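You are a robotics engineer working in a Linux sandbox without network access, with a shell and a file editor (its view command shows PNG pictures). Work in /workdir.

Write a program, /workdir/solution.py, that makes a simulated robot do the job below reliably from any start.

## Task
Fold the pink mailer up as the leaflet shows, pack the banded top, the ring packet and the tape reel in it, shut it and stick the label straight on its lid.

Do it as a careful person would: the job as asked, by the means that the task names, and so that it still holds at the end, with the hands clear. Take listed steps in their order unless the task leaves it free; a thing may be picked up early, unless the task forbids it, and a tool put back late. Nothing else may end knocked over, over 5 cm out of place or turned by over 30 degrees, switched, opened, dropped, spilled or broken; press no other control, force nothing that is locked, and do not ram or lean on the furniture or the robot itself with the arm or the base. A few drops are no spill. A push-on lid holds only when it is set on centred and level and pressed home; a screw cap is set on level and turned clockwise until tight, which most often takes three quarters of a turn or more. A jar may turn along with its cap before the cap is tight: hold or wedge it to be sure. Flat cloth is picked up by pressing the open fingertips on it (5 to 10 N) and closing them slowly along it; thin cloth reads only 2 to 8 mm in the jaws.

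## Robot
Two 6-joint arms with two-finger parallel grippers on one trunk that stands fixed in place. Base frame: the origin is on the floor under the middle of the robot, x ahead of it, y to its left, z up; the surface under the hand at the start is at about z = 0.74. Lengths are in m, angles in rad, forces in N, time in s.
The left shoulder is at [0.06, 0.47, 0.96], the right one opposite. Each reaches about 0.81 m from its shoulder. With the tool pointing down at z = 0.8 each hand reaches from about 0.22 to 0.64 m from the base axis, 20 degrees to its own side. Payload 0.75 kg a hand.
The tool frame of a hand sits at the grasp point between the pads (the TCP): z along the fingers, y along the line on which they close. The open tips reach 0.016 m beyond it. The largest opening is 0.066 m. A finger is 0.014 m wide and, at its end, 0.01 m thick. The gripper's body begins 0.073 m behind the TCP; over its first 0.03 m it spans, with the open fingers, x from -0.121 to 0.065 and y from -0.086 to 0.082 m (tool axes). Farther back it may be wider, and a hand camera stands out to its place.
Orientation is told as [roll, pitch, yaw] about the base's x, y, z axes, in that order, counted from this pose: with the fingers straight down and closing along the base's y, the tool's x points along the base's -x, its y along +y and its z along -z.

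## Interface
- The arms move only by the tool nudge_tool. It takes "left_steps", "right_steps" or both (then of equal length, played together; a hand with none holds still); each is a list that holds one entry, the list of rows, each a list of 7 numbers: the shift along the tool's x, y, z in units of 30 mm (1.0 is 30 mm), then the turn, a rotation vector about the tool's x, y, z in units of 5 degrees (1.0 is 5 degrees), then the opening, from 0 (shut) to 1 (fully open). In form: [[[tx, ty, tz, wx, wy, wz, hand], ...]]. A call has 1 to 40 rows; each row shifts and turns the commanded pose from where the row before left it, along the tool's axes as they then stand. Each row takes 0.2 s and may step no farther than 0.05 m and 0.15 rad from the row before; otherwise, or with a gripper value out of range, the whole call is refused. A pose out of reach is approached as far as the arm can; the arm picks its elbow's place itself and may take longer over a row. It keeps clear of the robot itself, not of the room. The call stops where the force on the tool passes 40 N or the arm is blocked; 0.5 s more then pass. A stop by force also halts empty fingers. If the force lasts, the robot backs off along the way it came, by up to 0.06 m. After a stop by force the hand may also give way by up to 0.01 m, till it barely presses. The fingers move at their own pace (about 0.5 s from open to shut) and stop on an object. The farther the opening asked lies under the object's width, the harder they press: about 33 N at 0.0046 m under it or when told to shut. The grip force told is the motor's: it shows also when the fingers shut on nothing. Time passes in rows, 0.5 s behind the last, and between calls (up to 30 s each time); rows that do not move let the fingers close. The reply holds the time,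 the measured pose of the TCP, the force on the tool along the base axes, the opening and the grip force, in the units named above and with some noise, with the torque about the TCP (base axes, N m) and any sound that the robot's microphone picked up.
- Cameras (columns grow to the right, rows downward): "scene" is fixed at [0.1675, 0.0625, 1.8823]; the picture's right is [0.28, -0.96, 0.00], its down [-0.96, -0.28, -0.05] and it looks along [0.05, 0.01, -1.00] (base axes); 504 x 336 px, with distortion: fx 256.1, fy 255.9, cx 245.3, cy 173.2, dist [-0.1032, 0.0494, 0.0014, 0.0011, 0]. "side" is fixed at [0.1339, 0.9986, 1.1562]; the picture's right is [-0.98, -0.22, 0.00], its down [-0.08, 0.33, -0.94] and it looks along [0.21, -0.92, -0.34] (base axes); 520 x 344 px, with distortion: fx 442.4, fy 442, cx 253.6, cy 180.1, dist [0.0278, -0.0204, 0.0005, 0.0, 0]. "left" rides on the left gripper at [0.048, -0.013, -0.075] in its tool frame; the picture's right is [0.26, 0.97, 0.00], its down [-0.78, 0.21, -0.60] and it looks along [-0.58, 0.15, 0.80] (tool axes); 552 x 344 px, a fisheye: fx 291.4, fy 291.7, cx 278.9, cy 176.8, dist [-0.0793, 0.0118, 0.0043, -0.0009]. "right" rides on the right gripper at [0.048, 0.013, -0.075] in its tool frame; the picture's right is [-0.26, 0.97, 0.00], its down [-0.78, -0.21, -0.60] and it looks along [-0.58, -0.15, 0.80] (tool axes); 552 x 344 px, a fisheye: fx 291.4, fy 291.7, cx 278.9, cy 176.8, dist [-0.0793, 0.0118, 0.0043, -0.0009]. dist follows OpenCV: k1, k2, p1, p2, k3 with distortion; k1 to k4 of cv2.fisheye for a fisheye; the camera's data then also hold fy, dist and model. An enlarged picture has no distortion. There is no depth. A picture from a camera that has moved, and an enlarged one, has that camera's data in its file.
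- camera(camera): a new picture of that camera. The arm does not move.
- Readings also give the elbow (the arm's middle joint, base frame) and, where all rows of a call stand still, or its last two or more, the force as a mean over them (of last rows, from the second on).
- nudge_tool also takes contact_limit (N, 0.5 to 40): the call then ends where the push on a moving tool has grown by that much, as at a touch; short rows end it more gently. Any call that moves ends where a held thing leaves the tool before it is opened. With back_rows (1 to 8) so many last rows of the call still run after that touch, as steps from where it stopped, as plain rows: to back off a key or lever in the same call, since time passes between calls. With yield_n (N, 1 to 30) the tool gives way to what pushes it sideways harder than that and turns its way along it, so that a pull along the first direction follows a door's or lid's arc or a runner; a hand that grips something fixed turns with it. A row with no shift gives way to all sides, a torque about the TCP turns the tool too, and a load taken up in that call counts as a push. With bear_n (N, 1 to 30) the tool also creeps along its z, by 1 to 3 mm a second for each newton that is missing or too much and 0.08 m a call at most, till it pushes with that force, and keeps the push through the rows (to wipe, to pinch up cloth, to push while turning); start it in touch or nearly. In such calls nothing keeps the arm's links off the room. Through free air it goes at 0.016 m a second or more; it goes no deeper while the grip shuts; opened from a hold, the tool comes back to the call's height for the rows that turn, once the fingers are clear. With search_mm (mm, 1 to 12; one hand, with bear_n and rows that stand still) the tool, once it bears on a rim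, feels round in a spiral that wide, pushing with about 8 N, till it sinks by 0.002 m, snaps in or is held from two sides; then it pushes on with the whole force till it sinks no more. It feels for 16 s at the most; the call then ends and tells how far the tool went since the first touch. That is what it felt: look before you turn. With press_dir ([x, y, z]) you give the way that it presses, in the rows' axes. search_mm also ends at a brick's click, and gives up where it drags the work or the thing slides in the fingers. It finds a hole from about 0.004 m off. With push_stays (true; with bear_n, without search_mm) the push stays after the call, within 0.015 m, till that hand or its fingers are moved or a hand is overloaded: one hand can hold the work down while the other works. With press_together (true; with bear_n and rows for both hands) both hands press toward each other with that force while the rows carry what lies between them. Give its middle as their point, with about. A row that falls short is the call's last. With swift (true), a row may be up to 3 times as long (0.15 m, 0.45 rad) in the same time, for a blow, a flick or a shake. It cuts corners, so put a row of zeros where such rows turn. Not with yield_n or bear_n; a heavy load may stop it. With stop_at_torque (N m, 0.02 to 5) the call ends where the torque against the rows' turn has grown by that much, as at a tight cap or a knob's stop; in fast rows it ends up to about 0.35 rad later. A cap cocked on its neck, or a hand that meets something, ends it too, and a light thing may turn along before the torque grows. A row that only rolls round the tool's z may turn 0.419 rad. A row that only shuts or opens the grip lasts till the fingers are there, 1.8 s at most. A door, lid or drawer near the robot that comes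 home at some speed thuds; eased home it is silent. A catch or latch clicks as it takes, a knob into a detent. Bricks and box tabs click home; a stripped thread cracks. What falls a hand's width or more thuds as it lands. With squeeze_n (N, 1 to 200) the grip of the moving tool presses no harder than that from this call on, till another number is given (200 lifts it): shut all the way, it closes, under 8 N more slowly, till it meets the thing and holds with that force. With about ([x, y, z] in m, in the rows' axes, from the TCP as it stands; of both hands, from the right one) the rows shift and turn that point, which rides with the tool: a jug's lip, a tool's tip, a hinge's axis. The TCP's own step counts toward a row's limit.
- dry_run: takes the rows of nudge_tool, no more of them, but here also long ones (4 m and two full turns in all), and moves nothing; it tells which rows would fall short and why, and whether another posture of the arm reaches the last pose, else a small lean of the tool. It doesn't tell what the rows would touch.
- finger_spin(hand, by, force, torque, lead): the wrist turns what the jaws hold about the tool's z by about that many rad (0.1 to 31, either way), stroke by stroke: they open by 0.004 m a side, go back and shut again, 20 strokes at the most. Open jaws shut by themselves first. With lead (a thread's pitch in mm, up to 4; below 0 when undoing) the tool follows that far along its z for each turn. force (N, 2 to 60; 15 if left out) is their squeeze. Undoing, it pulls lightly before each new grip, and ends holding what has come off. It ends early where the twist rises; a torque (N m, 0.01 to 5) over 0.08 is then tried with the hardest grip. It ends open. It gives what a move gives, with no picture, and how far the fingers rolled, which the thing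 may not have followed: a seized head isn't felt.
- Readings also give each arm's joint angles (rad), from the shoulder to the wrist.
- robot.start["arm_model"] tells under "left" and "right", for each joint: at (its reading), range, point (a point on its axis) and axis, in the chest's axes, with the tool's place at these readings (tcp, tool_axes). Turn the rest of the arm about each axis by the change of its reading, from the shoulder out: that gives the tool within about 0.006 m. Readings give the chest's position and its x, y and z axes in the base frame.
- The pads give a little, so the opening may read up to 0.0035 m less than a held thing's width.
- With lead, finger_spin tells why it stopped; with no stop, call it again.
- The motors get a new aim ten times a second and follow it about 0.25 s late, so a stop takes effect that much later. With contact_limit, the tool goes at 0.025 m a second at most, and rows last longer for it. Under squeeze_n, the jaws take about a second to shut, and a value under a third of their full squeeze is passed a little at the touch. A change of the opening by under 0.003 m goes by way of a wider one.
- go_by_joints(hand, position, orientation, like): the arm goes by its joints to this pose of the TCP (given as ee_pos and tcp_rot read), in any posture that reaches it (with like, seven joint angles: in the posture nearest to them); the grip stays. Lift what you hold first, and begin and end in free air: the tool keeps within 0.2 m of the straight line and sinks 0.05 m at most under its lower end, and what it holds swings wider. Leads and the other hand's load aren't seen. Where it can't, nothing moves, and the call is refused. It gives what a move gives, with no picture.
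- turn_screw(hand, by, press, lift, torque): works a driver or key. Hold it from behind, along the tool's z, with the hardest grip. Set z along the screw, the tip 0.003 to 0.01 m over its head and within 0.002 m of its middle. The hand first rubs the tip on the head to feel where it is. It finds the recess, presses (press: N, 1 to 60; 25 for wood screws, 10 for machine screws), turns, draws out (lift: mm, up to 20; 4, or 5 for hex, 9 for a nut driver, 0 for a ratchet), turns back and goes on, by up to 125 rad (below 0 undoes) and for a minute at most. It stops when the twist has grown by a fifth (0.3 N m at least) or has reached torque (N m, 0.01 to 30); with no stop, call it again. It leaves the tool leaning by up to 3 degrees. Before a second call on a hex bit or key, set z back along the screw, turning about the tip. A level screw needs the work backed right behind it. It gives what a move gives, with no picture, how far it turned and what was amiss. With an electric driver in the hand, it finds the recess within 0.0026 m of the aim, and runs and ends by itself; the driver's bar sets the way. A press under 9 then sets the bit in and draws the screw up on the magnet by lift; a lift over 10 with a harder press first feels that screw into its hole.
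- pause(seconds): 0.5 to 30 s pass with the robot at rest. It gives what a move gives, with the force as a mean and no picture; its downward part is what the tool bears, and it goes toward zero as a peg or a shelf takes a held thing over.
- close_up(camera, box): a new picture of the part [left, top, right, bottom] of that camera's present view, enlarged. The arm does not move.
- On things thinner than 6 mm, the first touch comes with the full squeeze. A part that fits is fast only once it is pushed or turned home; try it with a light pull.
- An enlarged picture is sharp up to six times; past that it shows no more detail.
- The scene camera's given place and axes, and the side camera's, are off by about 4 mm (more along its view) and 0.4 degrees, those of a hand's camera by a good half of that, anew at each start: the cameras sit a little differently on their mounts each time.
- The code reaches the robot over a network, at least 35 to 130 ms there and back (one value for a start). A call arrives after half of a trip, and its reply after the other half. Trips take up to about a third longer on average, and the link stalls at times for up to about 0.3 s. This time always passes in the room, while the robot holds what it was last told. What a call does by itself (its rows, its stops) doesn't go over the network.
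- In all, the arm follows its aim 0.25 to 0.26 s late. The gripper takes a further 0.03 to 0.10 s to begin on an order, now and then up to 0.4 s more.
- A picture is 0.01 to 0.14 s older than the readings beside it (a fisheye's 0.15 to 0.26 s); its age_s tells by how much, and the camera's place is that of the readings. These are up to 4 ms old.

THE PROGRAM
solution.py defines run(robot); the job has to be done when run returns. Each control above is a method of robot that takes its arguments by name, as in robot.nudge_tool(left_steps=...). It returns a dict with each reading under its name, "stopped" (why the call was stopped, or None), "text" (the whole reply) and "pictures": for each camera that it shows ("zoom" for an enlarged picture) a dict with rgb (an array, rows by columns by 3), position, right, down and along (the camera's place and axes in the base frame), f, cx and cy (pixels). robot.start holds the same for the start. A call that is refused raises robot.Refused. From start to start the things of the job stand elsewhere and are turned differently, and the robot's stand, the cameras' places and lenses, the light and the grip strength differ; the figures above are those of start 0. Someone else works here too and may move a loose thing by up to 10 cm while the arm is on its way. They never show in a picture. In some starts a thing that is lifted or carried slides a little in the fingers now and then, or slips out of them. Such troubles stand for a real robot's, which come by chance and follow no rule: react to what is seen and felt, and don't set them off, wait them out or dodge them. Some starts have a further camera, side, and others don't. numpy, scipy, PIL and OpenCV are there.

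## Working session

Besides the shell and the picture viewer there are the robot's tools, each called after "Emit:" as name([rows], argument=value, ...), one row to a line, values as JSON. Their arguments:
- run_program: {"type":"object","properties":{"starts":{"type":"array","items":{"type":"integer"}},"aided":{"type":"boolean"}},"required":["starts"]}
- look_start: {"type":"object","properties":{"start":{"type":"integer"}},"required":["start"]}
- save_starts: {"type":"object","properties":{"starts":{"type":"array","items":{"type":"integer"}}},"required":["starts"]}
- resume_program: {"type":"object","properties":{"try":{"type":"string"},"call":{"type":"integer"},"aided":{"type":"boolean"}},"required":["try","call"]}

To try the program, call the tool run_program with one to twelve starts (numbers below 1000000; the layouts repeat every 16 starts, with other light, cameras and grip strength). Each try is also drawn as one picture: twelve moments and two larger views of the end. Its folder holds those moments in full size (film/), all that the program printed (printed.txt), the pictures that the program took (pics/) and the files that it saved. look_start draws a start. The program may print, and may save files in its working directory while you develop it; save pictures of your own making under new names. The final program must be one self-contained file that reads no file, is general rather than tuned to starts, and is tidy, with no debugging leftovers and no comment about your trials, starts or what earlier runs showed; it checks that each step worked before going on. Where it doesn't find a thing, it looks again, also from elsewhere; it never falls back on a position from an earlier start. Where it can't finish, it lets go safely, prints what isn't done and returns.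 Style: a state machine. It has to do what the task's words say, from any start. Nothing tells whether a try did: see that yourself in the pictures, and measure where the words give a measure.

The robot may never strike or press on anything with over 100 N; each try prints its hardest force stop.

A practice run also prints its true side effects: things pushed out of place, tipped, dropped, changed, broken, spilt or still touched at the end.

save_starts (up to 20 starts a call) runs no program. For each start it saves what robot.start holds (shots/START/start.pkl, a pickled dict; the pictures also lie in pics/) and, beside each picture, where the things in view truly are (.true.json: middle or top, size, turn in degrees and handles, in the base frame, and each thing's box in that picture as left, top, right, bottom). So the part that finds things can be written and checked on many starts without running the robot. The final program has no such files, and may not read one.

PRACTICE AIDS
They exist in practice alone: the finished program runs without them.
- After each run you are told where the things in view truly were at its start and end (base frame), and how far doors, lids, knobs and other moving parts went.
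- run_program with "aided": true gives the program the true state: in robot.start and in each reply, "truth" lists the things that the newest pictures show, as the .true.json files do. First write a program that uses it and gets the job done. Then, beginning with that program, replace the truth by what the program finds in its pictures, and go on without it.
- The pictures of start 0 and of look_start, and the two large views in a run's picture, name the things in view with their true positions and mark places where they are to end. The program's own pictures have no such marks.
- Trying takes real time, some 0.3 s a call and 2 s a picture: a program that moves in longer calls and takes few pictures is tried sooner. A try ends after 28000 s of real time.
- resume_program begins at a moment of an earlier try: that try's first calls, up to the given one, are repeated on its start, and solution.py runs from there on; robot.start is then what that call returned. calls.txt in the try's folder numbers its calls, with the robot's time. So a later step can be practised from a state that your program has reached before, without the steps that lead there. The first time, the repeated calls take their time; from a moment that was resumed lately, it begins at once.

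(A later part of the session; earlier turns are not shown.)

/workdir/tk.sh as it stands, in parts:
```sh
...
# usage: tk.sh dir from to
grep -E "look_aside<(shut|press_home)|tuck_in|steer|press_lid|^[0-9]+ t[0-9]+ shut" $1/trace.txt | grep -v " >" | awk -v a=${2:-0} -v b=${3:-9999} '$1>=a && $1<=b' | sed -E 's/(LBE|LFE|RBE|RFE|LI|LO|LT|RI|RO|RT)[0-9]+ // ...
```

```bash
cd /workdir && for d in runs/11[0-3]_start*; do [ -f $d/trace.txt ] || continue; grep "pinch_wing" $d/trace.txt | grep -v " >" | awk -v d=$(basename $d) '{print d, $0}' | sed -E 's/(LBE|LFE|RBE|RFE|LI|LO|LT|RI|RO|RT)[0-9]+ //g; s/pinch_wing<fold_wing: //; s/ t[0-9]+ / /' | grep -E " w([0-9]|1[0-9]|2[0-9]) " | cut -c1-200; done | head -90
```

```text
111_start100 370 L(-76,-15,78) e(0,-1,-2) F(1,-1,18) w48 R(56,56,131) e(2,4,1) F(4,-5,2) w9 | LW-4 RW160 Tk54 | box(-2,-3,2) y0.9 t0 
111_start100 393 L(-58,61,129) e(-4,3,-1) F(-4,-4,2) w8 R(76,-12,79) e(1,0,-1) F(2,-1,21) w48 | LW163 RW90 Tk53 | box(-1,-1,3) y1.0 t1 
111_start101 366 L(-79,-13,80) e(-4,2,0) F(-4,-2,23) w48 R(64,62,130) e(10,13,0) F(8,-4,4) w9 | LW-4 RW101 | box(-6,-3,6) y2.5 t3 
111_start101 396 L(-77,-10,80) e(-2,3,0) F(-2,0,22) w47 R(56,53,131) e(2,3,0) F(5,-6,3) w8 | LW-4 RW162 Tk53 | box(-5,-7,3) y-0.6 t1 
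111_start101 417 L(-56,58,129) e(-2,3,-1) F(-2,-1,2) w9 R(75,-14,79) e(-1,-1,-1) F(3,0,20) w47 | LW163 RW91 Tk53 | box(-5,-7,2) y1.5 t0 
111_start102 374 L(-77,-17,78) e(-1,-1,-2) F(-2,-1,20) w48 R(56,53,131) e(2,4,1) F(5,-6,3) w8 | LW-4 RW160 Tk54 | box(3,-1,3) y0.1 t1 
111_start102 401 L(-58,59,130) e(-4,5,-1) F(-5,-6,3) w8 R(76,-13,80) e(1,1,0) F(2,-1,19) w47 | LW161 RW91 Tk54 | box(5,-2,3) y0.2 t1 
111_start103 378 L(-77,-12,80) e(-1,2,0) F(-1,-1,20) w47 R(56,56,131) e(2,5,0) F(5,-4,2) w9 | LW-5 RW157 Tk54 | box(-5,0,2) y1.1 t1 
111_start103 404 L(-80,83,131) e(-26,26,1) F(-11,-2,5) w8 R(82,-11,77) e(7,6,-3) F(8,-2,22) w46 | LW29 RW89 | box(-1,20,3) y-10.3 t1 
111_start103 432 L(-60,46,129) e(-6,4,-1) F(-5,-6,3) w8 R(75,-15,79) e(0,-1,-1) F(4,-2,20) w47 | LW160 RW89 Tk54 | box(-4,0,2) y0.4 t0 
111_start104 372 L(-76,-13,79) e(0,1,-1) F(-2,-1,19) w47 R(56,52,131) e(2,4,1) F(5,-5,3) w9 | LW-8 RW161 Tk55 | box(-5,-2,3) y0.2 t1 
111_start104 393 L(-57,57,130) e(-3,3,0) F(-3,-5,3) w8 R(76,-15,79) e(1,-2,-1) F(2,-1,20) w48 | LW162 RW91 Tk55 | box(-3,-3,3) y0.9 t1 
111_start105 362 L(-76,-15,78) e(-1,1,-2) F(-1,0,18) w47 R(54,54,131) e(0,3,0) F(4,-3,2) w13 | RW153 Tk55 | box(2,-8,2) y0.5 t0 
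111_start105 386 L(-58,63,130) e(-4,6,0) F(-4,-5,3) w8 R(77,-15,80) e(2,1,0) F(3,-1,20) w48 | LW15 Lid8 RW94 Tk55 | box(3,-5,1) y-0.0 t0 
111_start105 414 L(-55,49,129) e(-1,3,0) F(-4,-4,3) w9 R(77,-16,80) e(1,0,0) F(1,-1,21) w47 | LW162 RW93 Tk54 | box(1,-8,4) y0.2 t2 
111_start106 359 L(-76,-16,79) e(0,1,1) F(-2,-2,4) w48 R(59,56,131) e(5,6,0) F(2,-2,-1) w8 | LW-3 RW158 Tk54 | box(-2,3,3) y1.1 t1 
111_start106 360 L(-76,-16,78) e(0,1,1) F(-1,-1,23) w47 R(58,55,128) e(4,4,-2) F(3,-1,4) w8 | LW-3 RW160 Tk54 | box(-2,3,2) y1.1 t1 
111_start106 381 L(-58,57,129) e(-4,4,-2) F(-4,-6,3) w9 R(77,-14,79) e(1,0,-1) F(2,0,20) w48 | LW162 RW93 Tk53 | box(1,3,2) y0.8 t1 
111_start107 382 L(-77,-14,79) e(0,1,-1) F(0,2,19) w48 R(55,55,130) e(1,4,-1) F(3,-1,3) w9 | LW-3 RW162 Tk55 | box(-1,-3,2) y0.2 t0 
111_start107 405 L(-74,77,139) e(-20,19,9) F(-10,-5,9) w8 R(79,-14,77) e(3,2,-3) F(3,-1,19) w47 | F90 LW7 RW92 | box(3,1,1) y-1.7 t0 
111_start107 435 L(-57,49,129) e(-3,4,-1) F(-4,-5,2) w8 R(76,-15,78) e(1,0,-2) F(0,0,19) w48 | LW163 RW92 Tk54 | box(1,-3,3) y0.6 t1 
111_start107 466 L(-55,51,130) e(-1,0,-1) F(-4,-5,2) w9 R(76,-14,79) e(1,1,-1) F(0,-1,18) w48 | LW163 RW92 Tk54 | box(1,-3,2) y0.0 t0 
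111_start96 366 L(-78,-13,80) e(-2,1,0) F(-2,-2,22) w48 R(57,59,131) e(3,5,1) F(6,-6,3) w8 | RW156 Tk53 | box(-5,6,4) y0.2 t2 
111_start96 387 L(-59,61,131) e(-5,5,1) F(-4,-6,4) w8 R(77,-13,79) e(1,0,-1) F(0,1,20) w48 | LW158 RW89 Tk53 | box(-2,7,3) y0.7 t1 
111_start97 397 L(-76,-14,79) e(0,0,-1) F(-1,0,19) w48 R(56,56,131) e(2,4,1) F(5,-2,3) w8 | LW-3 RW162 Tk54 | box(4,-2,2) y-0.4 t0 
111_start97 418 L(-57,60,130) e(-3,4,-1) F(-3,-4,3) w9 R(76,-13,81) e(0,0,1) F(1,-1,22) w47 | LW161 RW91 Tk54 | box(5,0,2) y-1.0 t0 
111_start98 375 L(-77,-16,76) e(0,0,0) F(0,0,20) w48 R(58,56,131) e(4,4,0) F(5,-5,3) w9 | RW156 Tk54 | box(2,-2,3) y0.4 t1 
111_start98 400 L(-57,60,129) e(-3,3,-1) F(-4,-6,3) w8 R(77,-14,80) e(1,0,0) F(2,-2,21) w47 | LW162 RW89 Tk54 | box(3,1,3) y0.3 t1 
111_start99 380 L(-76,-16,80) e(1,-1,0) F(-1,-1,5) w48 R(58,53,129) e(4,3,-1) F(0,1,-1) w8 | LW-4 RW160 Tk52 | box(0,-6,3) y-0.1 t1 
111_start99 381 L(-78,-16,79) e(-1,-1,-1) F(-2,-3,22) w48 R(57,54,130) e(3,4,0) F(5,-4,1) w8 | LW-4 RW161 Tk52 | box(0,-6,3) y-0.1 t1 
111_start99 404 L(-55,57,131) e(-1,5,1) F(-3,-4,2) w8 R(76,-14,80) e(1,0,0) F(2,-1,19) w47 | LW165 RW91 Tk52 | box(1,-6,2) y-0.6 t0 
112_start108 388 L(-75,-15,79) e(1,-1,-1) F(0,-1,4) w48 R(59,48,129) e(5,6,-1) F(1,-1,0) w9 | LW-7 RW156 Tk54 | box(-4,2,3) y0.5 t1 
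112_start108 389 L(-76,-14,79) e(0,0,-1) F(-1,0,22) w48 R(57,48,132) e(3,6,2) F(4,-4,1) w9 | LW-7 RW156 Tk54 | box(-4,3,4) y0.5 t2 
112_start108 411 L(-59,42,128) e(-5,5,-2) F(-4,-4,2) w9 R(77,-13,78) e(1,0,-2) F(4,-1,20) w48 | LW159 Lid3 RW92 Tk54 | box(-3,3,3) y1.1 t1 
112_start109 355 L(-76,-15,80) e(0,0,0) F(-1,-1,19) w47 R(57,48,130) e(3,6,0) F(6,-4,3) w9 | LW-9 RW159 Tk54 | box(-2,0,2) y-0.1 t0 
112_start109 376 L(-57,40,129) e(-3,5,0) F(-3,0,2) w9 R(76,-12,79) e(1,1,-1) F(1,0,20) w47 | LW162 Lid4 RW94 Tk54 | box(0,0,2) y0.9 t0 
112_start110 417 L(-77,-14,78) e(-1,-1,-2) F(-2,-1,19) w48 R(59,46,131) e(5,7,1) F(6,-4,2) w8 | LW-8 RW161 Tk54 | box(2,-2,3) y-1.4 t1 
112_start110 440 L(-59,41,129) e(-5,5,-1) F(0,2,1) w10 R(77,-14,80) e(1,0,0) F(0,-1,3) w47 | LW157 Lid3 RW91 Tk54 | box(2,-3,3) y0.5 t1 
112_start110 441 L(-58,41,129) e(-4,4,0) F(-4,-2,4) w8 R(76,-13,80) e(1,1,0) F(1,0,22) w47 | LW161 Lid3 RW91 Tk54 | box(2,-3,3) y0.5 t1 
112_start111 361 L(-76,-14,79) e(0,1,-1) F(0,0,20) w48 R(57,48,130) e(3,6,0) F(4,-2,1) w9 | LW-6 RW161 Tk54 | box(1,2,2) y0.1 t1 
112_start111 382 L(-59,45,130) e(-5,6,0) F(0,0,0) w9 R(76,-15,80) e(1,-1,0) F(-1,2,0) w48 | LW154 RW94 | box(2,2,3) y0.7 t1 
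112_start111 383 L(-60,43,129) e(-6,5,-1) F(1,5,-5) w9 R(77,-15,80) e(2,0,0) F(3,-1,23) w48 | LW153 RW92 | box(3,1,4) y0.7 t1 
112_start112 383 L(-76,-15,80) e(-1,0,0) F(-1,-3,4) w48 R(57,50,131) e(3,5,0) F(1,0,1) w8 | LW-4 RW159 Tk54 | box(-5,5,3) y-0.1 t1 
112_start112 384 L(-76,-16,79) e(0,0,-1) F(-1,1,24) w48 R(57,50,129) e(3,5,-1) F(5,-2,4) w9 | LW-4 RW158 Tk54 | box(-5,5,3) y0.9 t1 
112_start112 408 L(-60,46,130) e(-6,7,0) F(-4,-3,3) w8 R(76,-14,79) e(1,0,-1) F(1,0,19) w47 | LW160 RW90 Tk54 | box(-3,5,2) y0.5 t1 
112_start113 415 L(-77,-14,79) e(-1,0,-1) F(-2,-1,18) w48 R(58,49,130) e(4,7,-1) F(7,-6,3) w9 | LW-5 RW157 Tk54 | box(2,-3,3) y-0.2 t1 
112_start113 438 L(-58,44,130) e(-4,5,0) F(2,3,0) w9 R(75,-17,80) e(0,0,0) F(2,-2,4) w48 | LW157 RW89 Tk53 | box(4,-3,3) y0.5 t1 
112_start113 439 L(-58,46,130) e(-4,7,0) F(-1,3,-1) w9 R(76,-17,80) e(0,0,0) F(2,-3,24) w48 | LW157 RW88 Tk53 | box(4,-3,4) y0.5 t2 
112_start114 386 L(-78,-15,77) e(0,1,1) F(-2,-1,4) w47 R(59,46,130) e(5,4,0) F(1,1,-1) w9 | LW-6 RW158 Tk54 | box(1,-5,2) y-0.1 t0 
112_start114 387 L(-78,-16,76) e(-1,0,0) F(0,-3,21) w48 R(58,48,130) e(4,6,0) F(6,-3,3) w8 | LW-5 RW162 Tk54 | box(1,-5,2) y-0.1 t1 
112_start114 413 L(-57,42,129) e(-3,6,0) F(-5,-6,3) w8 R(77,-13,79) e(1,0,-1) F(-1,0,20) w47 | LW164 RW94 Tk54 | box(5,-4,2) y0.7 t0 
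112_start115 404 L(-77,-14,80) e(0,0,0) F(-2,-1,22) w48 R(58,47,130) e(4,6,0) F(5,-3,3) w8 | LW-11 RW162 Tk53 | box(0,-6,3) y-0.6 t1 
112_start115 428 L(-60,42,129) e(-6,5,-1) F(-5,-5,3) w8 R(77,-14,79) e(0,1,-1) F(2,-1,19) w48 | LW158 Lid3 RW94 | box(2,-6,3) y-0.1 t1 
112_start116 369 L(-77,-15,79) e(-1,2,-1) F(-2,0,21) w48 R(58,48,132) e(4,6,1) F(6,-5,2) w9 | LW-8 RW155 Tk54 | box(-2,-5,3) y0.9 t1 
112_start116 391 L(-58,43,129) e(-4,6,0) F(-4,-2,4) w9 R(78,-14,76) e(2,0,-1) F(1,1,21) w47 | LW162 RW87 Tk53 | box(-2,-3,3) y1.5 t1 
112_start116 423 L(-68,54,131) e(-14,17,1) F(-7,-4,4) w10 R(79,-14,77) e(2,1,0) F(6,-2,21) w47 | LW108 RW87 | box(-2,3,5) y-4.1 t2 
112_start117 395 L(-76,-15,80) e(-1,0,0) F(-1,0,20) w48 R(58,48,129) e(4,6,-1) F(4,-5,3) w9 | LW-6 RW158 Tk55 | box(-5,-6,3) y0.3 t1 
112_start117 417 L(-59,43,129) e(-5,5,-1) F(-4,-4,4) w8 R(76,-13,78) e(0,0,-2) F(1,-1,21) w47 | LW162 Lid3 RW90 Tk54 | box(-5,-6,2) y1.7 t1 
112_start118 385 L(-77,-16,78) e(-1,-1,-2) F(-1,-2,20) w48 R(58,47,130) e(4,5,0) F(6,-5,2) w8 | LW-5 RW159 Tk54 | box(2,-2,3) y-0.6 t1 
112_start118 408 L(-58,43,130) e(-4,4,0) F(-4,-5,2) w9 R(76,-16,79) e(1,0,-1) F(2,-2,21) w47 | LW160 Lid3 RW92 Tk54 | box(4,-3,3) y0.8 t1 
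112_start119 354 L(-76,-16,79) e(1,-1,-1) F(-1,0,20) w48 R(58,48,131) e(4,7,0) F(3,0,3) w8 | LW-9 RW157 Tk54 | box(-4,0,3) y1.2 t1 
112_start119 376 L(-57,40,129) e(-3,3,-1) F(-5,-5,2) w8 R(77,-13,79) e(1,1,-1) F(2,-2,18) w47 | LW165 Lid4 RW89 Tk54 | box(-2,0,2) y1.3 t0 
113_start120 367 L(-76,-16,80) e(0,0,0) F(-1,-1,22) w48 R(57,49,131) e(3,6,0) F(5,-4,2) w7 | LW-5 RW162 Tk54 | box(-4,-3,2) y0.7 t1 
113_start120 389 L(-58,43,130) e(-4,4,0) F(-4,-5,3) w8 R(76,-15,80) e(0,0,0) F(2,-1,21) w47 | LW163 Lid3 RW93 Tk53 | box(-3,-4,2) y1.0 t0 
113_start121 352 L(-75,-17,79) e(0,-1,-1) F(-1,-2,18) w47 R(57,49,131) e(3,6,0) F(4,-4,3) w8 | LW-4 RW161 Tk54 | box(0,-9,3) y-0.1 t1 
113_start121 375 L(-57,44,130) e(-3,4,0) F(-3,-2,3) w8 R(76,-16,80) e(0,-1,0) F(2,-1,19) w47 | LW162 RW92 Tk53 | box(1,-9,3) y1.0 t1 
113_start122 401 L(-78,-18,78) e(-2,-1,-2) F(0,-1,20) w48 R(55,48,130) e(1,5,0) F(4,-2,2) w9 | LW-4 RW160 Tk55 | box(-3,1,2) y0.5 t1 
113_start122 422 L(-58,45,130) e(-4,4,0) F(-3,-4,5) w9 R(77,-15,79) e(1,0,-1) F(1,0,20) w48 | LW162 RW90 Tk55 | box(-2,2,2) y0.4 t0 
113_start122 451 L(-69,54,132) e(-15,16,2) F(-8,-3,5) w9 R(78,-14,78) e(3,1,-2) F(4,-1,18) w48 | LW113 RW90 | box(-2,9,3) y-3.9 t1 
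113_start122 482 L(-73,51,131) e(-19,14,2) F(-8,-4,4) w10 R(76,-15,80) e(0,-1,0) F(6,-1,20) w48 | LW105 Lid-3 RW90 | box(-1,4,3) y-0.9 t1 
113_start122 513 L(-58,48,131) e(-4,3,0) F(-2,-7,3) w9 R(77,-16,78) e(0,-1,-2) F(3,-1,17) w47 | LW161 RW90 Tk54 | box(-1,1,2) y-0.5 t0 
113_start123 382 L(-75,-12,79) e(1,1,-1) F(-2,-1,19) w48 R(58,48,130) e(4,7,0) F(5,-1,2) w9 | LW-11 RW158 Tk54 | box(-1,-4,2) y-0.4 t1 
113_start123 403 L(-60,41,130) e(-6,4,0) F(-6,-4,3) w9 R(76,-14,79) e(1,-1,-1) F(1,0,21) w48 | LW160 Lid4 RW93 Tk54 | box(0,-4,3) y0.8 t1 
113_start124 368 L(-78,-15,79) e(-2,-1,-1) F(-1,1,21) w47 R(57,50,130) e(3,6,0) F(5,-3,3) w9 | LW-4 RW158 Tk54 | box(-3,2,3) y-0.2 t1 
113_start124 390 L(-59,45,129) e(-5,4,-1) F(-4,-5,3) w9 R(77,-17,79) e(1,-2,-1) F(3,0,19) w47 | LW158 Lid3 RW90 Tk54 | box(-2,1,3) y1.1 t1 
113_start124 420 L(-67,53,133) e(-13,16,4) F(-9,-5,6) w9 R(77,-15,78) e(2,1,-2) F(3,-1,18) w48 | LW118 Lid-3 RW90 | box(0,5,3) y-1.7 t1 
113_start125 365 L(-77,-16,78) e(-1,-2,-2) F(0,-2,4) w48 R(55,46,130) e(1,5,0) F(0,-1,-1) w8 | LW-8 RW161 Tk55 | box(-2,0,2) y0.2 t0 
113_start125 366 L(-76,-15,79) e(0,-1,-1) F(3,3,17) w48 R(56,44,129) e(2,3,-2) F(-5,7,-5) w8 | LW-9 RW161 Tk55 | box(-2,0,1) y0.2 t0 
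113_start125 390 L(-59,42,130) e(-5,4,0) F(-4,-5,4) w8 R(76,-13,79) e(0,-1,-1) F(3,0,20) w48 | LW164 Lid3 RW92 Tk54 | box(-1,2,2) y0.7 t1 
113_start126 414 L(-78,-13,79) e(-2,2,-1) F(-1,-1,3) w47 R(59,48,130) e(5,6,0) F(1,-1,0) w8 | LW-4 RW159 Tk54 | box(2,-2,3) y-0.4 t1 
113_start126 415 L(-78,-14,78) e(-3,1,-2) F(-3,-3,22) w47 R(58,49,131) e(4,7,1) F(1,2,-2) w8 | LW-4 RW160 Tk54 | box(2,-2,3) y-0.4 t1 
113_start126 436 L(-61,43,129) e(-7,5,-1) F(-1,2,0) w12 R(77,-12,79) e(2,2,-1) F(1,-1,1) w48 | LW148 RW93 Tk54 | box(2,-1,2) y0.2 t0 
113_start126 437 L(-58,45,131) e(-4,7,1) F(-3,2,-3) w8 R(77,-12,79) e(2,2,-1) F(3,-1,22) w48 | LW163 RW93 Tk54 | box(2,-1,3) y0.2 t1 
113_start127 399 L(-77,-13,78) e(-2,1,-2) F(-1,-1,18) w48 R(59,48,131) e(5,6,0) F(5,-5,3) w8 | LW-7 RW157 Tk55 | box(1,0,3) y0.2 t1 
113_start127 421 L(-60,47,129) e(-6,5,-1) F(0,-1,0) w13 R(75,-13,80) e(0,0,0) F(0,0,3) w47 | LW151 RW90 Tk54 | box(2,1,2) y1.0 t0 
113_start127 422 L(-58,47,130) e(-4,5,0) F(1,4,0) w9 R(75,-14,79) e(0,0,-1) F(0,1,22) w47 | LW161 RW90 Tk54 | box(2,0,3) y1.0 t1 
113_start127 448 L(-68,58,133) e(-14,18,3) F(-9,-3,6) w8 R(77,-14,80) e(2,0,0) F(2,0,22) w47 | LW111 RW89 | box(4,6,4) y-1.9 t2 
113_start127 475 L(-70,62,134) e(-16,18,3) F(-9,-4,5) w8 R(76,-15,80) e(1,1,0) F(4,-3,22) w47 | LW110 Lid-4 RW88 Tk54 | box(2,2,3) y-0.6 t1 
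113_start128 374 L(-78,-14,79) e(-1,1,-1) F(-2,-3,3) w48 R(58,49,130) e(4,5,-1) F(1,0,0) w9 | LW-6 RW157 Tk53 | box(-4,5,3) y0.5 t1 
113_start128 375 L(-77,-13,80) e(0,2,0) F(-2,1,23) w48 R(57,49,129) e(3,5,-1) F(-2,6,-3) w9 | LW-6 RW159 Tk53 | box(-4,5,3) y0.5 t1 
```

```bash
cd /workdir && sed -n 1,200p src/a_base.py
```

```text
"""Fold a roll-end mailer, pack three goods in it, shut it and label it."""
import re
from collections import Counter
from contextlib import suppress
from copy import copy

import cv2
import numpy as np
from scipy.ndimage import map_coordinates
from scipy.optimize import least_squares
from scipy.spatial.transform import Rotation

MM = 0.001
TABLE = 0.74
HANDS = ("left", "right")
SIGN = {"left": -1, "right": 1}
EX, EY, EZ = np.eye(3)
DOWN = np.diag([-1.0, 1.0, -1.0])


class Trouble(Exception):
    """A step that could not be done."""


class Refusal(Trouble):
    """A move that the robot refused or cannot make."""


def require(condition, complaint):
    if not condition:
        raise Trouble(complaint)


def other(hand):
    return "left" if hand == "right" else "right"


def vec(*x):
    return np.array(x, float)


def unit(v):
    v = np.asarray(v, float)
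    return v / (np.linalg.norm(v, axis=-1, keepdims=True) + 1e-12)


def turn(v):
    return Rotation.from_rotvec(v).as_matrix()


def turn_of(R):
    return Rotation.from_matrix(R).as_rotvec()


def rot_y(a):
    c, s = np.cos(a), np.sin(a)
    return np.array([[c, 0, s], [0, 1, 0], [-s, 0, c]])


def rot_z(a):
    c, s = np.cos(a), np.sin(a)
    return np.array([[c, -s, 0], [s, c, 0], [0, 0, 1]])


def wrap(a, period=2 * np.pi):
    return (a + period / 2) % period - period / 2


def ramp(x, zero, one):
    return np.clip((x - zero) / (one - zero), 0, 1)


def corners(low, high, z):
    return np.array([(x, y, z) for x in (low[0], high[0]) for y in (low[1], high[1])], float)


def cuboid(low, high):
    return np.r_[corners(low, high, low[2]), corners(low, high, high[2])]


def sind(a):
    return np.sin(np.radians(a))


def cosd(a):
    return np.cos(np.radians(a))


# ---------------------------------------------------------------- arms

class Arm:
    """Kinematics of one arm, with its joints' offsets, sag and friction. Poses are those of the fingertips."""

    UPPER = vec(0.05955, 0, 0.3)
    FOREARM, TO_TCP, TO_TIP = 0.3, 0.1997, 0.2157
    LOW = vec(-3.05, -1.81, 0.04, -3.05, -1.83, -3.05)
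    HIGH = vec(3.05, 1.22, 3.10, 3.05, 2.19, 3.05)
    STIFFNESS = vec(80, 265, 340, 30, 90, 30)
    PLAY = vec(2.5, 0, 0, 3, 3.5, 3.3) * 1e-3
    # The gripper's rail, camera and bracket, then its fingers and the wrist, as boxes in the tool's axes (mm).
    PARTS = np.array([((-30, -86, -117), (30, 86, -89)), ((35, -30, -115), (66, 30, -88)),
                      ((-121, -25, -160), (-35, 25, -113)), ((-20, -55, -90), (20, 55, -10)),
                      ((-45, -45, -260), (45, 45, -113))])

    def __init__(self, hand, start):
        self.hand, self.side = hand, SIGN[hand]
        self.shoulder = np.array(start["chest position"]) + vec(0.06, -0.47 * self.side, 0)
        self.mirror = vec(self.side, 1, 1, self.side, 1, self.side)
        self.offset = np.zeros(6)
        self.mount = np.zeros(6)
        self.lag = np.array([[0, 3.7, 3.3, 12, 7, 0], [0, 0.7, -0.2, 12, 7, 0]]) * 1e-3
        self.lag_samples = np.ones((2, 6))
        self.bias = np.zeros(6)
        self.lean = np.zeros(6)
        self.travel = np.zeros(6)
        self.force = np.zeros(3)
        self.grip = 1.0
        self.read(start)
        self.aim = self.q.copy()
        self.command = self.q.copy()

    def read(self, reply):
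        self.reading = np.delete(reply[self.hand + "_joint angles"], 2)
        self.width = reply[self.hand + "_width"]
        self.load = np.array(reply[self.hand + "_force"])

    @property
    def q(self):
        return self.reading + self.offset

    def chain(self, q, length=TO_TIP):
        q = q * self.mirror
        R0 = rot_z(q[0])
        R1 = R0 @ rot_y(q[1])
        elbow = self.shoulder + R1 @ self.UPPER
        R2 = R1 @ rot_y(q[2])
        wrist = elbow + R2[:, 2] * self.FOREARM
        R3 = R2 @ rot_z(q[3])
        R = R3 @ rot_y(q[4]) @ rot_z(q[5])
        points = np.array([self.shoulder, self.shoulder, elbow, wrist, wrist, wrist])
        axes = np.array([EZ, R0[:, 1], R0[:, 1], R2[:, 2], R3[:, 1], R[:, 2]]) * self.mirror[:, None]
        return wrist + R[:, 2] * length, R, points, axes

    def pose(self, q=None):
        return self.chain(self.q if q is None else q)[:2]

    def solve(self, p, R, near):
        """Joint angles for a pose, in the posture nearest to `near`; None if there are none."""
        w = p - R[:, 2] * self.TO_TIP - self.shoulder
        upper, d = np.linalg.norm(self.UPPER), np.linalg.norm(w)
        if not 0.1 < d < upper + self.FOREARM - 1e-4:
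            return None
        crook = np.arctan2(self.UPPER[0], self.UPPER[2])
        bend = np.arccos((d * d - upper ** 2 - self.FOREARM ** 2) / (2 * upper * self.FOREARM))
        lift = np.arctan2(self.FOREARM * np.sin(bend), upper + self.FOREARM * np.cos(bend))
        q0, q1, q2 = np.arctan2(w[1], w[0]), np.arctan2(np.hypot(w[0], w[1]), w[2]) - lift - crook, bend + crook
        W = (rot_z(q0) @ rot_y(q1 + q2)).T @ R
        q3, q4, q5 = np.arctan2(W[1, 2], W[0, 2]), np.arccos(np.clip(W[2, 2], -1, 1)), np.arctan2(W[2, 1], -W[2, 0])
        both = [vec(q0, q1, q2, q3, q4, q5) * self.mirror,
                vec(q0, q1, q2, wrap(q3 + np.pi), -q4, wrap(q5 + np.pi)) * self.mirror]
        q = min(both, key=lambda x: np.abs(x - near).sum())
        return q if (q > self.LOW).all() and (q < self.HIGH).all() else None

    def reach(self, p, R, near):
        q = self.solve(p, R, near)
        if q is None:
            raise Refusal("the %s hand cannot reach a pose it needs" % self.hand)
        return q

    def hulls(self):
        """Sets of points, each of which encloses a part of the arm."""
        p, R, joints, _ = self.chain(self.q)
        thick = cuboid([-0.04] * 3, [0.04] * 3)
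        return [p + cuboid(*part) * MM @ R.T for part in self.PARTS] + [np.r_[joints[2] + thick, joints[3] + thick]]

    def weight(self, q):
        """The torques that gravity puts on the joints."""
        p, R, points, axes = self.chain(q)
        masses = ((0.8, (points[1] + points[2]) / 2, 1), (0.7, (points[2] + 2 * points[3]) / 3, 2),
                  (0.3, points[3], 3), (0.9, p - 0.126 * R[:, 2] - 0.01 * R[:, 0], 5))
        torque = np.zeros(6)
        for mass, centre, last in masses:
            torque[:last + 1] += (np.cross(centre - points, -9.81 * mass * EZ) * axes).sum(1)[:last + 1]
        return torque

    def trail(self, q, lean):
        """How far the joints rest from their command, having last moved in the directions `lean`."""
        return self.weight(q) * (self.lag[0] * (1 - lean) + self.lag[1] * (1 + lean)) / 2 - self.PLAY * lean

    def learn(self):
        """Refine the shoulder's and the elbow's friction from a move that has just ended in free air."""
        for j in (1, 2):
            if abs(self.travel[j]) > 0.015:
                k = int(self.travel[j] > 0)
                self.lag_samples[k, j] += 1
                seen = (self.reading[j] - self.command[j]) / self.weight(self.q)[j]
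                self.lag[k, j] += (seen - self.lag[k, j]) / min(self.lag_samples[k, j], 8)

    def halted(self):
        """After a stop the arm is left where it stands, pushing on nothing."""
```

```bash
cd /workdir && f() { grep -E "pinch_wing|look_aside<fold_wing" runs/$1/trace.txt | sed -E 's/(LBE|LFE|RBE|RFE|LI|LO|LT|RI|RO|RT)[0-9]+ //g; s/<fold_wing: / /; s/ t[0-9]+ / /' | cut -c1-200; }; f 111_start101 | head -30; echo; f 113_start127 | sed -n 12,60p; grep -E "fold_wing|ASIDE" runs/113_start127/notes.txt | tail -22 | sed -E 's/(LBE|LFE|RBE|RFE|LI|LO|LT|RI|RO|RT)[0-9]+ //g' | cut -c1-160
```

```text
358 >look_aside L(-77,-14,80) e(-2,0,0) F(0,0,20) w48 R(184,-2,240) e(-280,48,-51) F(3,-5,0) w66 | B89 F91 LW-4 Tk54 | box(-6,-7,2) y0.5 t0 top(-2,1,12) y-89 t0 packet(-6,-1,28) y-179 t0 reel(-6,-1,44
359 look_aside L(-77,-14,80) e(-2,0,0) F(0,0,20) w48 R(183,-1,241) e(-1,1,1) F(3,-4,-1) w66 | B89 F91 LW-4 Tk54 | box(-6,-7,1) y0.5 t0 top(-2,1,11) y-89 t0 packet(-6,-1,28) y-179 t0 reel(-6,-1,44) y-1
361 >pinch_wing L(-77,-14,80) e(-2,0,0) F(0,0,20) w48 R(188,91,170) e(4,93,-70) F(2,-5,1) w66 | B89 F91 LW-4 | box(-6,-7,1) y0.5 t0 
362 pinch_wing L(-77,-14,80) e(-1,0,0) F(0,0,21) w48 R(115,90,125) e(-1,-1,-2) F(3,-5,3) w36 | F91 LW-4 | box(-6,-7,1) y0.5 t0 
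363 pinch_wing L(-77,-14,80) e(-1,0,0) F(0,0,20) w48 R(114,91,128) e(-2,0,2) F(-4,7,-6) w36 | B89 F91 LW-4 | box(-6,-7,1) y0.5 t0 
364 pinch_wing L(-77,-14,80) e(-1,0,0) F(-1,0,21) w48 R(115,92,129) e(-1,1,3) F(-2,4,-4) w36 | B89 F91 LW-4 | box(-6,-7,1) y0.5 t0 
365 pinch_wing L(-77,-14,79) e(-1,0,-1) F(0,-1,20) w48 R(116,92,128) e(0,1,1) F(-1,3,0) w36 | B89 F91 LW-4 | box(-6,-7,1) y0.5 t0 
366 pinch_wing L(-79,-13,80) e(-4,2,0) F(-4,-2,23) w48 R(64,62,130) e(10,13,0) F(8,-4,4) w9 | LW-4 RW101 | box(-6,-3,6) y2.5 t3 
367 pinch_wing L(-79,-13,80) e(-3,1,0) F(0,1,21) w48 R(190,42,174) e(0,-1,-1) F(-1,3,-4) w36 | B89 F91 LW-5 Tk54 | box(-6,-3,4) y2.5 t2 
373 >look_aside L(-184,-2,238) e(186,63,-48) F(-2,-6,-1) w48 | B89 LW-4 Tk54 | box(-6,-8,1) y1.6 t0 top(-2,1,11) y-89 t0 packet(-6,-2,28) y-179 t0 reel(-5,-2,44) y-147 t0 label(373,-33,75) y-90 t0
374 look_aside L(-183,-1,239) e(1,2,1) F(0,-2,1) w66 | B89 LW-4 Tk54 | box(-6,-8,1) y1.6 t0 top(-2,1,11) y-89 t0 packet(-6,-2,28) y-179 t0 reel(-5,-2,44) y-147 t0 label(373,-33,75) y-90 t0
388 >look_aside L(-77,-10,79) e(-2,2,-1) F(-1,0,20) w47 R(184,-1,241) e(-284,64,-50) F(3,-5,0) w36 | B89 F91 LW-4 Tk54 | box(-5,-7,3) y0.4 t1 top(-1,1,13) y-89 t1 packet(-5,-1,29) y-179 t1 reel(-5,-1,
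389 look_aside L(-77,-10,79) e(-2,2,-1) F(-1,0,21) w47 R(183,0,243) e(-1,1,2) F(2,-3,2) w66 | B89 F91 LW-4 Tk54 | box(-5,-7,3) y0.4 t1 top(-1,1,13) y-89 t1 packet(-5,-1,29) y-179 t1 reel(-5,-1,45) y-1
391 >pinch_wing L(-77,-10,80) e(-2,2,0) F(-2,-1,21) w47 R(189,91,170) e(5,92,-71) F(1,-4,3) w66 | B89 F91 LW-4 Tk54 | box(-5,-8,3) y-0.6 t1 
392 pinch_wing L(-77,-10,80) e(-2,2,0) F(-1,0,21) w47 R(115,90,126) e(-1,-1,-1) F(4,-6,3) w36 | B89 F91 LW-4 RW57 | box(-5,-8,3) y-0.6 t1 
393 pinch_wing L(-77,-10,80) e(-2,2,0) F(-2,1,22) w47 R(115,90,125) e(-1,0,-1) F(0,-2,-2) w36 | B89 F91 LW-4 RW57 | box(-5,-8,3) y-0.6 t1 
394 pinch_wing L(-77,-10,80) e(-2,2,0) F(0,0,20) w47 R(116,92,126) e(0,2,-1) F(-5,8,-5) w36 | B89 F91 LW-4 RW57 | box(-5,-8,3) y-0.6 t1 
395 pinch_wing L(-77,-10,80) e(-1,2,0) F(-1,0,20) w47 R(118,91,126) e(2,1,-1) F(-4,5,-5) w36 | B89 F91 LW-4 RW57 | box(-5,-8,3) y-0.6 t1 
396 pinch_wing L(-77,-10,80) e(-2,3,0) F(-2,0,22) w47 R(56,53,131) e(2,3,0) F(5,-6,3) w8 | LW-4 RW162 Tk53 | box(-5,-7,3) y-0.6 t1 
397 pinch_wing L(-77,-10,80) e(-1,2,0) F(0,1,21) w47 R(190,44,175) e(0,1,1) F(-4,7,-5) w36 | B87 F91 LW-4 Tk53 | box(-5,-8,3) y-0.6 t1 
403 >look_aside L(-184,-2,239) e(183,66,-48) F(-2,-5,-1) w47 | LW-4 Tk53 | box(-5,-7,1) y1.5 t0 top(-2,1,11) y-89 t0 packet(-6,-1,28) y-179 t0 reel(-5,-1,44) y-148 t0 label(375,-25,75) y-90 t0
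404 look_aside L(-184,-1,239) e(1,1,0) F(-1,-4,-1) w66 | LW-4 Tk53 | box(-5,-7,1) y1.5 t0 top(-2,1,11) y-89 t0 packet(-6,-1,28) y-179 t0 reel(-5,-1,44) y-148 t0 label(375,-25,75) y-90 t0
412 >look_aside L(-184,-1,241) e(183,64,-50) F(-1,-3,1) w66 R(75,-13,80) e(-1,-1,0) F(2,-2,21) w47 | B87 F91 RW91 Tk53 | box(-5,-6,1) y1.5 t0 top(-1,2,11) y-89 t0 packet(-5,0,28) y-179 t0 reel(-4,0,44
413 look_aside L(-183,-1,240) e(0,0,-1) F(-2,-4,-1) w66 R(75,-13,80) e(-1,-1,0) F(3,-2,20) w47 | B87 F91 RW91 Tk53 | box(-5,-6,1) y1.5 t0 top(-1,2,11) y-89 t0 packet(-5,0,28) y-179 t0 reel(-4,0,44) y-
415 >pinch_wing L(-189,97,166) e(-5,98,-75) F(0,-7,0) w66 R(75,-14,80) e(-1,-1,0) F(0,0,20) w47 | B87 F91 LW-4 RW91 | box(-5,-7,1) y1.5 t0 
416 pinch_wing L(-116,96,124) e(0,0,0) F(-2,-7,2) w36 R(75,-14,80) e(-1,-1,0) F(0,0,20) w47 | B87 F91 LW-4 RW91 | box(-5,-7,1) y1.5 t0 
417 pinch_wing L(-56,58,129) e(-2,3,-1) F(-2,-1,2) w9 R(75,-14,79) e(-1,-1,-1) F(3,0,20) w47 | LW163 RW91 Tk53 | box(-5,-7,2) y1.5 t0 
418 pinch_wing L(-190,49,174) e(0,-1,0) F(2,8,-4) w36 R(75,-13,80) e(-1,0,0) F(2,-2,20) w47 | B84 F91 RW91 Tk53 | box(-5,-7,1) y1.5 t0 
424 >look_aside R(184,-1,242) e(-284,53,-49) F(2,-3,1) w47 | F91 RW91 Tk53 | box(-6,-7,1) y0.3 t0 top(-3,2,11) y-89 t0 packet(-6,-1,28) y-179 t0 reel(-5,-1,44) y-148 t0 label(375,-33,75) y-90 t0
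425 look_aside R(183,1,242) e(-1,1,0) F(4,-6,-1) w66 | F91 RW91 Tk53 | box(-6,-7,1) y0.3 t0 top(-3,2,11) y-89 t0 packet(-6,-1,28) y-179 t0 reel(-5,-1,44) y-148 t0 label(375,-33,75) y-90 t0

419 pinch_wing L(-116,92,124) e(0,0,-2) F(-2,-6,2) w36 R(75,-13,80) e(0,0,0) F(1,1,19) w47 | B89 F91 LW-3 RW89 | box(2,2,2) y1.0 t0 
420 pinch_wing L(-116,93,125) e(0,1,-1) F(0,-3,-3) w36 R(75,-13,80) e(0,0,0) F(0,0,18) w47 | B89 F91 LW-3 RW89 | box(2,2,2) y1.0 t0 
421 pinch_wing L(-60,47,129) e(-6,5,-1) F(0,-1,0) w13 R(75,-13,80) e(0,0,0) F(0,0,3) w47 | LW151 RW90 Tk54 | box(2,1,2) y1.0 t0 
422 pinch_wing L(-58,47,130) e(-4,5,0) F(1,4,0) w9 R(75,-14,79) e(0,0,-1) F(0,1,22) w47 | LW161 RW90 Tk54 | box(2,0,3) y1.0 t1 
423 pinch_wing L(-190,33,173) e(0,1,-1) F(2,8,-5) w36 R(75,-14,80) e(0,0,0) F(0,1,20) w47 | B88 F91 RW89 Tk54 | box(2,0,2) y1.0 t0 
429 >look_aside R(185,-2,240) e(-263,42,-51) F(4,-5,-1) w47 | F91 RW88 Tk54 | box(2,1,1) y0.0 t0 top(1,7,11) y-91 t0 packet(3,6,28) y178 t0 reel(4,8,44) y-136 t0 label(303,24,75) y-90 t0
430 look_aside R(183,-1,240) e(-1,1,1) F(5,-5,-2) w66 | F91 RW88 Tk54 | box(2,1,1) y0.0 t0 top(1,7,11) y-91 t0 packet(3,6,28) y178 t0 reel(4,8,44) y-136 t0 label(303,24,75) y-90 t0
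443 >look_aside L(-184,-1,241) e(206,60,-45) F(-3,-4,0) w36 R(75,-15,80) e(0,-1,0) F(-2,2,20) w47 | B88 F91 RW88 Tk54 | box(2,1,2) y0.1 t0 top(2,7,12) y-91 t0 packet(3,6,28) y178 t0 reel(5,8,44) y-136
444 look_aside L(-183,0,241) e(1,1,0) F(-1,-3,-1) w66 R(75,-15,80) e(0,-1,0) F(-1,2,20) w47 | B88 F91 RW88 Tk54 | box(2,1,2) y0.1 t0 top(2,7,12) y-91 t0 packet(3,6,28) y178 t0 reel(5,8,44) y-136 t0 la
446 >pinch_wing L(-189,93,169) e(-5,94,-72) F(-1,-7,2) w66 R(75,-15,80) e(0,-1,0) F(-1,1,19) w47 | B88 F91 RW88 Tk54 | box(2,1,2) y0.1 t0 
447 pinch_wing L(-116,92,125) e(0,0,-1) F(-2,-7,2) w36 R(75,-15,80) e(0,-1,0) F(-1,2,20) w47 | B88 F91 LW91 RW88 | box(2,1,2) y0.1 t0 
448 pinch_wing L(-68,58,133) e(-14,18,3) F(-9,-3,6) w8 R(77,-14,80) e(2,0,0) F(2,0,22) w47 | LW111 RW89 | box(4,6,4) y-1.9 t2 
449 pinch_wing L(-190,30,172) e(0,0,-1) F(1,5,-5) w36 R(77,-14,80) e(2,0,0) F(0,0,19) w47 | B86 F91 RW88 Tk54 | box(4,6,3) y-2.9 t1 
455 >look_aside R(184,-2,240) e(-262,28,-51) F(4,-5,-1) w47 | F91 RW88 Tk54 | box(2,2,1) y0.4 t0 top(2,7,11) y-93 t0 packet(3,6,28) y176 t0 reel(4,8,44) y-138 t0 label(300,32,75) y-90 t0
456 look_aside R(183,-1,240) e(-1,1,0) F(1,-3,-1) w66 | F91 RW88 Tk54 | box(2,2,1) y0.4 t0 top(2,7,11) y-93 t0 packet(3,6,28) y176 t0 reel(4,8,44) y-138 t0 label(300,32,75) y-90 t0
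469 >look_aside L(-184,-2,241) e(205,81,-47) F(-2,-6,0) w36 R(75,-15,80) e(-1,0,0) F(1,-1,21) w47 | B86 F91 RW88 Tk54 | box(2,1,1) y0.4 t0 top(2,7,11) y-93 t0 packet(3,6,28) y176 t0 reel(5,8,44) y-138
470 look_aside L(-183,-1,241) e(1,0,0) F(-2,-6,-1) w66 R(75,-15,80) e(-1,0,0) F(2,-1,20) w47 | B86 F91 RW88 Tk54 | box(2,1,1) y0.4 t0 top(2,7,11) y-93 t0 packet(3,6,28) y176 t0 reel(5,8,44) y-138 t0 l
472 >pinch_wing L(-188,98,167) e(-4,102,-73) F(0,-7,1) w66 R(76,-16,80) e(0,0,0) F(2,-2,19) w47 | B86 F91 RW88 Tk54 | box(2,0,2) y0.4 t0 
473 pinch_wing L(-116,94,123) e(0,-2,-1) F(-3,-5,3) w36 R(75,-16,80) e(0,0,0) F(3,-3,19) w47 | B86 F91 LW91 RW88 | box(2,0,1) y0.4 t0 
474 pinch_wing L(-115,96,123) e(1,0,-1) F(-2,-6,2) w36 R(75,-16,80) e(0,0,0) F(2,-1,19) w47 | B86 F91 LW91 RW88 | box(2,0,1) y0.4 t0 
475 pinch_wing L(-70,62,134) e(-16,18,3) F(-9,-4,5) w8 R(76,-15,80) e(1,1,0) F(4,-3,22) w47 | LW110 Lid-4 RW88 Tk54 | box(2,2,3) y-0.6 t1 
476 pinch_wing L(-192,35,174) e(-2,0,0) F(1,7,-4) w36 R(76,-15,80) e(1,1,0) F(1,-2,20) w47 | B85 F91 RW88 Tk54 | box(2,4,3) y-1.6 t1 
482 >look_aside R(185,-1,239) e(-262,17,-52) F(3,-5,-1) w47 | F91 RW88 Tk54 | box(2,2,1) y0.6 t0 top(1,7,11) y-95 t0 packet(3,6,28) y174 t0 reel(4,8,44) y-140 t0 label(298,39,75) y-90 t0
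483 look_aside R(184,-2,239) e(-2,0,0) F(2,0,0) w66 | F91 RW88 Tk54 | box(2,2,1) y0.6 t0 top(1,7,11) y-95 t0 packet(3,6,28) y174 t0 reel(4,8,44) y-140 t0 label(298,39,75) y-90 t0
  [304] ASIDE (2,4,0) 0.95 B84 F90 || B84 F91 | box(5,-1,2) y-0.0 t0
  [382] ASIDE (2,5,0) 0.94 B84 F90 Lid0 Tk0 || B84 F91 | box(7,0,2) y0.1 t1
  [391] ASIDE (-2,2,-2) 0.97 B86 F91 Lid2 Tk55 || B87 F91 LW-4 Tk55 | box(4,0,2) y0.3 t0
== [391] t816 fold_wing right
  [396] ASIDE (1,3,0) 0.95 B86 F91 Lid2 Tk57 || B87 F91 LW-4 Tk55 | box(4,0,2) y0.2 t0
  [408] ASIDE (-1,-1,0) 0.89 RW87 B87 F91 Lid2 Tk56 || B89 F91 LW-3 Tk55 | box(1,2,1) y1.0 t0
== [408] t852 fold_wing left
  [417] ASIDE (0,-1,0) 0.90 B87 F91 Lid2 Tk105 || B89 F91 RW89 Tk55 | box(1,2,2) y0.9 t0
  [421] STOP pinch_wing<fold_wing stopped in row 17 (left hand): the held thing left the tool; the commanded pose is now the measured one
  [431] ASIDE (0,2,0) 0.89 LW0 B87 F91 Lid3 Tk113 || F91 RW88 Tk54 | box(4,1,1) y-0.4 t0
  [431] TROUBLE Trouble('the left wing of the lid is not folded') fold_wing:224
== [437] t906 fold_wing left
  [445] ASIDE (0,-1,0) 0.75 B86 F91 Lid4 Tk113 || B88 F91 RW88 Tk54 | box(1,1,2) y-0.1 t0
  [457] ASIDE (1,2,0) 0.87 LW17 B85 F91 Lid1 Tk114 || F91 RW88 Tk54 | box(3,1,1) y0.4 t0
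  [457] TROUBLE Trouble('the left wing of the lid is not folded') fold_wing:224
== [463] t955 fold_wing left
  [471] ASIDE (2,-1,1) 0.89 B86 F90 Lid0 Tk52 || B86 F91 RW88 Tk54 | box(2,-1,1) y-0.9 t0
  [484] ASIDE (0,2,0) 0.97 LW88 B85 F91 Lid2 Tk54 || F91 RW88 Tk54 | box(4,2,1) y0.4 t0
  [489] ASIDE (0,-1,0) 0.89 B84 F91 Lid2 Tk55 || B85 F91 LW91 Tk54 | box(1,2,1) y0.7 t0
  [504] ASIDE (0,-1,0) 0.86 B84 F91 Lid2 Tk61 || B85 F91 LW91 Tk54 | box(1,2,1) y0.7 t0
  [519] ASIDE (0,-1,0) 0.88 B85 F91 Lid1 Tk55 || B85 F91 LW91 Tk54 | box(1,2,1) y0.6 t0
  [534] ASIDE (0,-1,0) 0.88 B84 F91 Lid2 Tk56 || B85 F91 LW91 Tk54 | box(1,2,1) y0.7 t0
```

```bash
cd /workdir && grep -n "CARD =" -A42 src/a_base.py | head -90; cat rehearse.py | head -70
```

```text
300:CARD = 2.7
301-BLANK_HALF = [
302-    [(0, -110.6), (5.6, -112.2), (9.5, -115.8), (11, -121.3), (80, -121.3)],
303-    [(81, -119.4), (99.2, -118.1), (124, -103.8), (124, -55.8), (120, -51.5)],
304-    [(125, -50.4), (156.3, -50.4)], [(157, -46.3), (232.8, -43), (232.8, -11)],
305-    [(232.8, 11), (232.8, 43), (157, 46.3)], [(156.3, 50.4), (125, 50.4)],
306-    [(120, 52), (124, 56.5), (124, 104), (99.4, 118.5), (82, 119.6)],
307-    [(76, 125), (82, 125.7), (93, 129.3), (103.4, 134.7), (113.8, 142), (125, 152.4), (135.2, 164.2), (135.2, 187),
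308-     (73, 210)],
309-    [(67, 219), (67, 262), (65.3, 269.8), (60.5, 277), (53.5, 281.6), (45.5, 283.3), (0, 283.3)]]
310-
311-
312-def blank_outline(step=4):
313-    P, N = [], []
314-    for line in BLANK_HALF:
315-        for a, b in zip(np.array(line), np.array(line[1:])):
316-            n, d = max(1, int(np.linalg.norm(b - a) / step)), unit(b - a)
317-            for t in (np.arange(n) + 0.5) / n:
318-                u, v = a + (b - a) * t
319-                P += [(u, v, CARD), (-u, v, CARD)]
320-                N += [(d[1], -d[0], 0), (-d[1], -d[0], 0)]
321-    return np.array(P), np.array(N)
322-
323-
324-class Place:
325-    """Where the mailer stands: the middle of its floor, and its turn from square to the robot."""
326-
327-    def __init__(self, x, y, yaw):
328-        self.x = vec(x, y, yaw)
329-        self.origin, self.R = vec(x, y, TABLE), rot_z(yaw - np.pi / 2)
330-
331-    def at(self, P):
332-        return np.asarray(P, float) * MM @ self.R.T + self.origin
333-
334-    def local(self, P):
335-        return (np.asarray(P) - self.origin) @ self.R / MM
336-
337-
338-# ---------------------------------------------------------------- the mailer as hinged panels
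339-
340-def panel_table():
341-    """name: (parent, a point of the crease, the way out from it, outline), all as they lie in the flat blank."""
342-    def both(half):
# offline rehearsal: the arms follow their aims exactly, all checks pass; tells of reach and joint limits
from dev import *
import types
def rehearse(edge,line,feeder,label_x):
    st=pickle.load(open('shots/0/start.pkl','rb'))
    class Refused(Exception): pass
    job=Job(types.SimpleNamespace(start=st,Refused=Refused)); b=job.body; seen=set()
    def call(name,**a):
        b.clicks+=(np.random.rand()<0.05)
        if name=='go_by_joints': b.arms[a['hand']].reading=np.delete(a['like'],2)
        for h,arm in b.arms.items():
            if h+'_steps' in a or a.get('hand')==h:
                if name=='nudge_tool': arm.reading=arm.aim-arm.offset
                arm.load=-arm.force*1.3; arm.width=max(arm.grip*0.066+np.linalg.norm(arm.force)*0.0002,0.002); q=arm.q
                m=np.minimum(q-arm.LOW,arm.HIGH-q); d=np.linalg.norm(arm.chain(q)[2][3]-arm.shoulder)
                if (m.min()<0.1 or d>0.585 or abs(q[4])<0.15) and (caller(),h) not in seen: seen.add((caller(),h)); print('   ',caller(),h,np.round(q,2),'reach %.3f'%d)
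        return dict(stopped=None,text='')
    b.call=call; b.picture=lambda *a:None; b.from_above=lambda *a:None
    for a in b.arms.values(): a.learn=lambda:None
    def look(*a,**k):
        if job.folds.get('back',0)==80: job.folds['back']=85
    job.look=look
    J.measure_mailer=lambda v,p,f,s:(p,{**f,**{k:90 for k in s if 'wing' in k}},1)
    job.least_x,job.line,job.feeder=max(0.3,label_x-0.005),line,feeder; job.place=Place(0.36,0.02,0.3)
    job.search_label=lambda:Place(label_x,feeder-0.059,0); J.find_label=lambda *a:job.search_label(); job.see_label=lambda *a:np.zeros(3)
    job.search_good=lambda n:vec(0.4,0.4,0); job.check_held=lambda n:None; J.find_good=lambda *a:vec(0.4,0.4,0); J.on_board=lambda *a:True
    state=('square_up',)
    while state:
        try: state=job.enter(*state)
        except Trouble as e:
            if 'did not click' in str(e): continue
            print('TROUBLE',state,e,caller_of(e)); return
    print('ok',edge,line,feeder)
for a in ((0.18,-0.05,-0.33,0.275),(0.25,-0.05,-0.33,0.375),(0.25,0.07,-0.215,0.375),(0.18,0.07,-0.215,0.275),(0.2,0.0,-0.378,0.325)): rehearse(*a)
```

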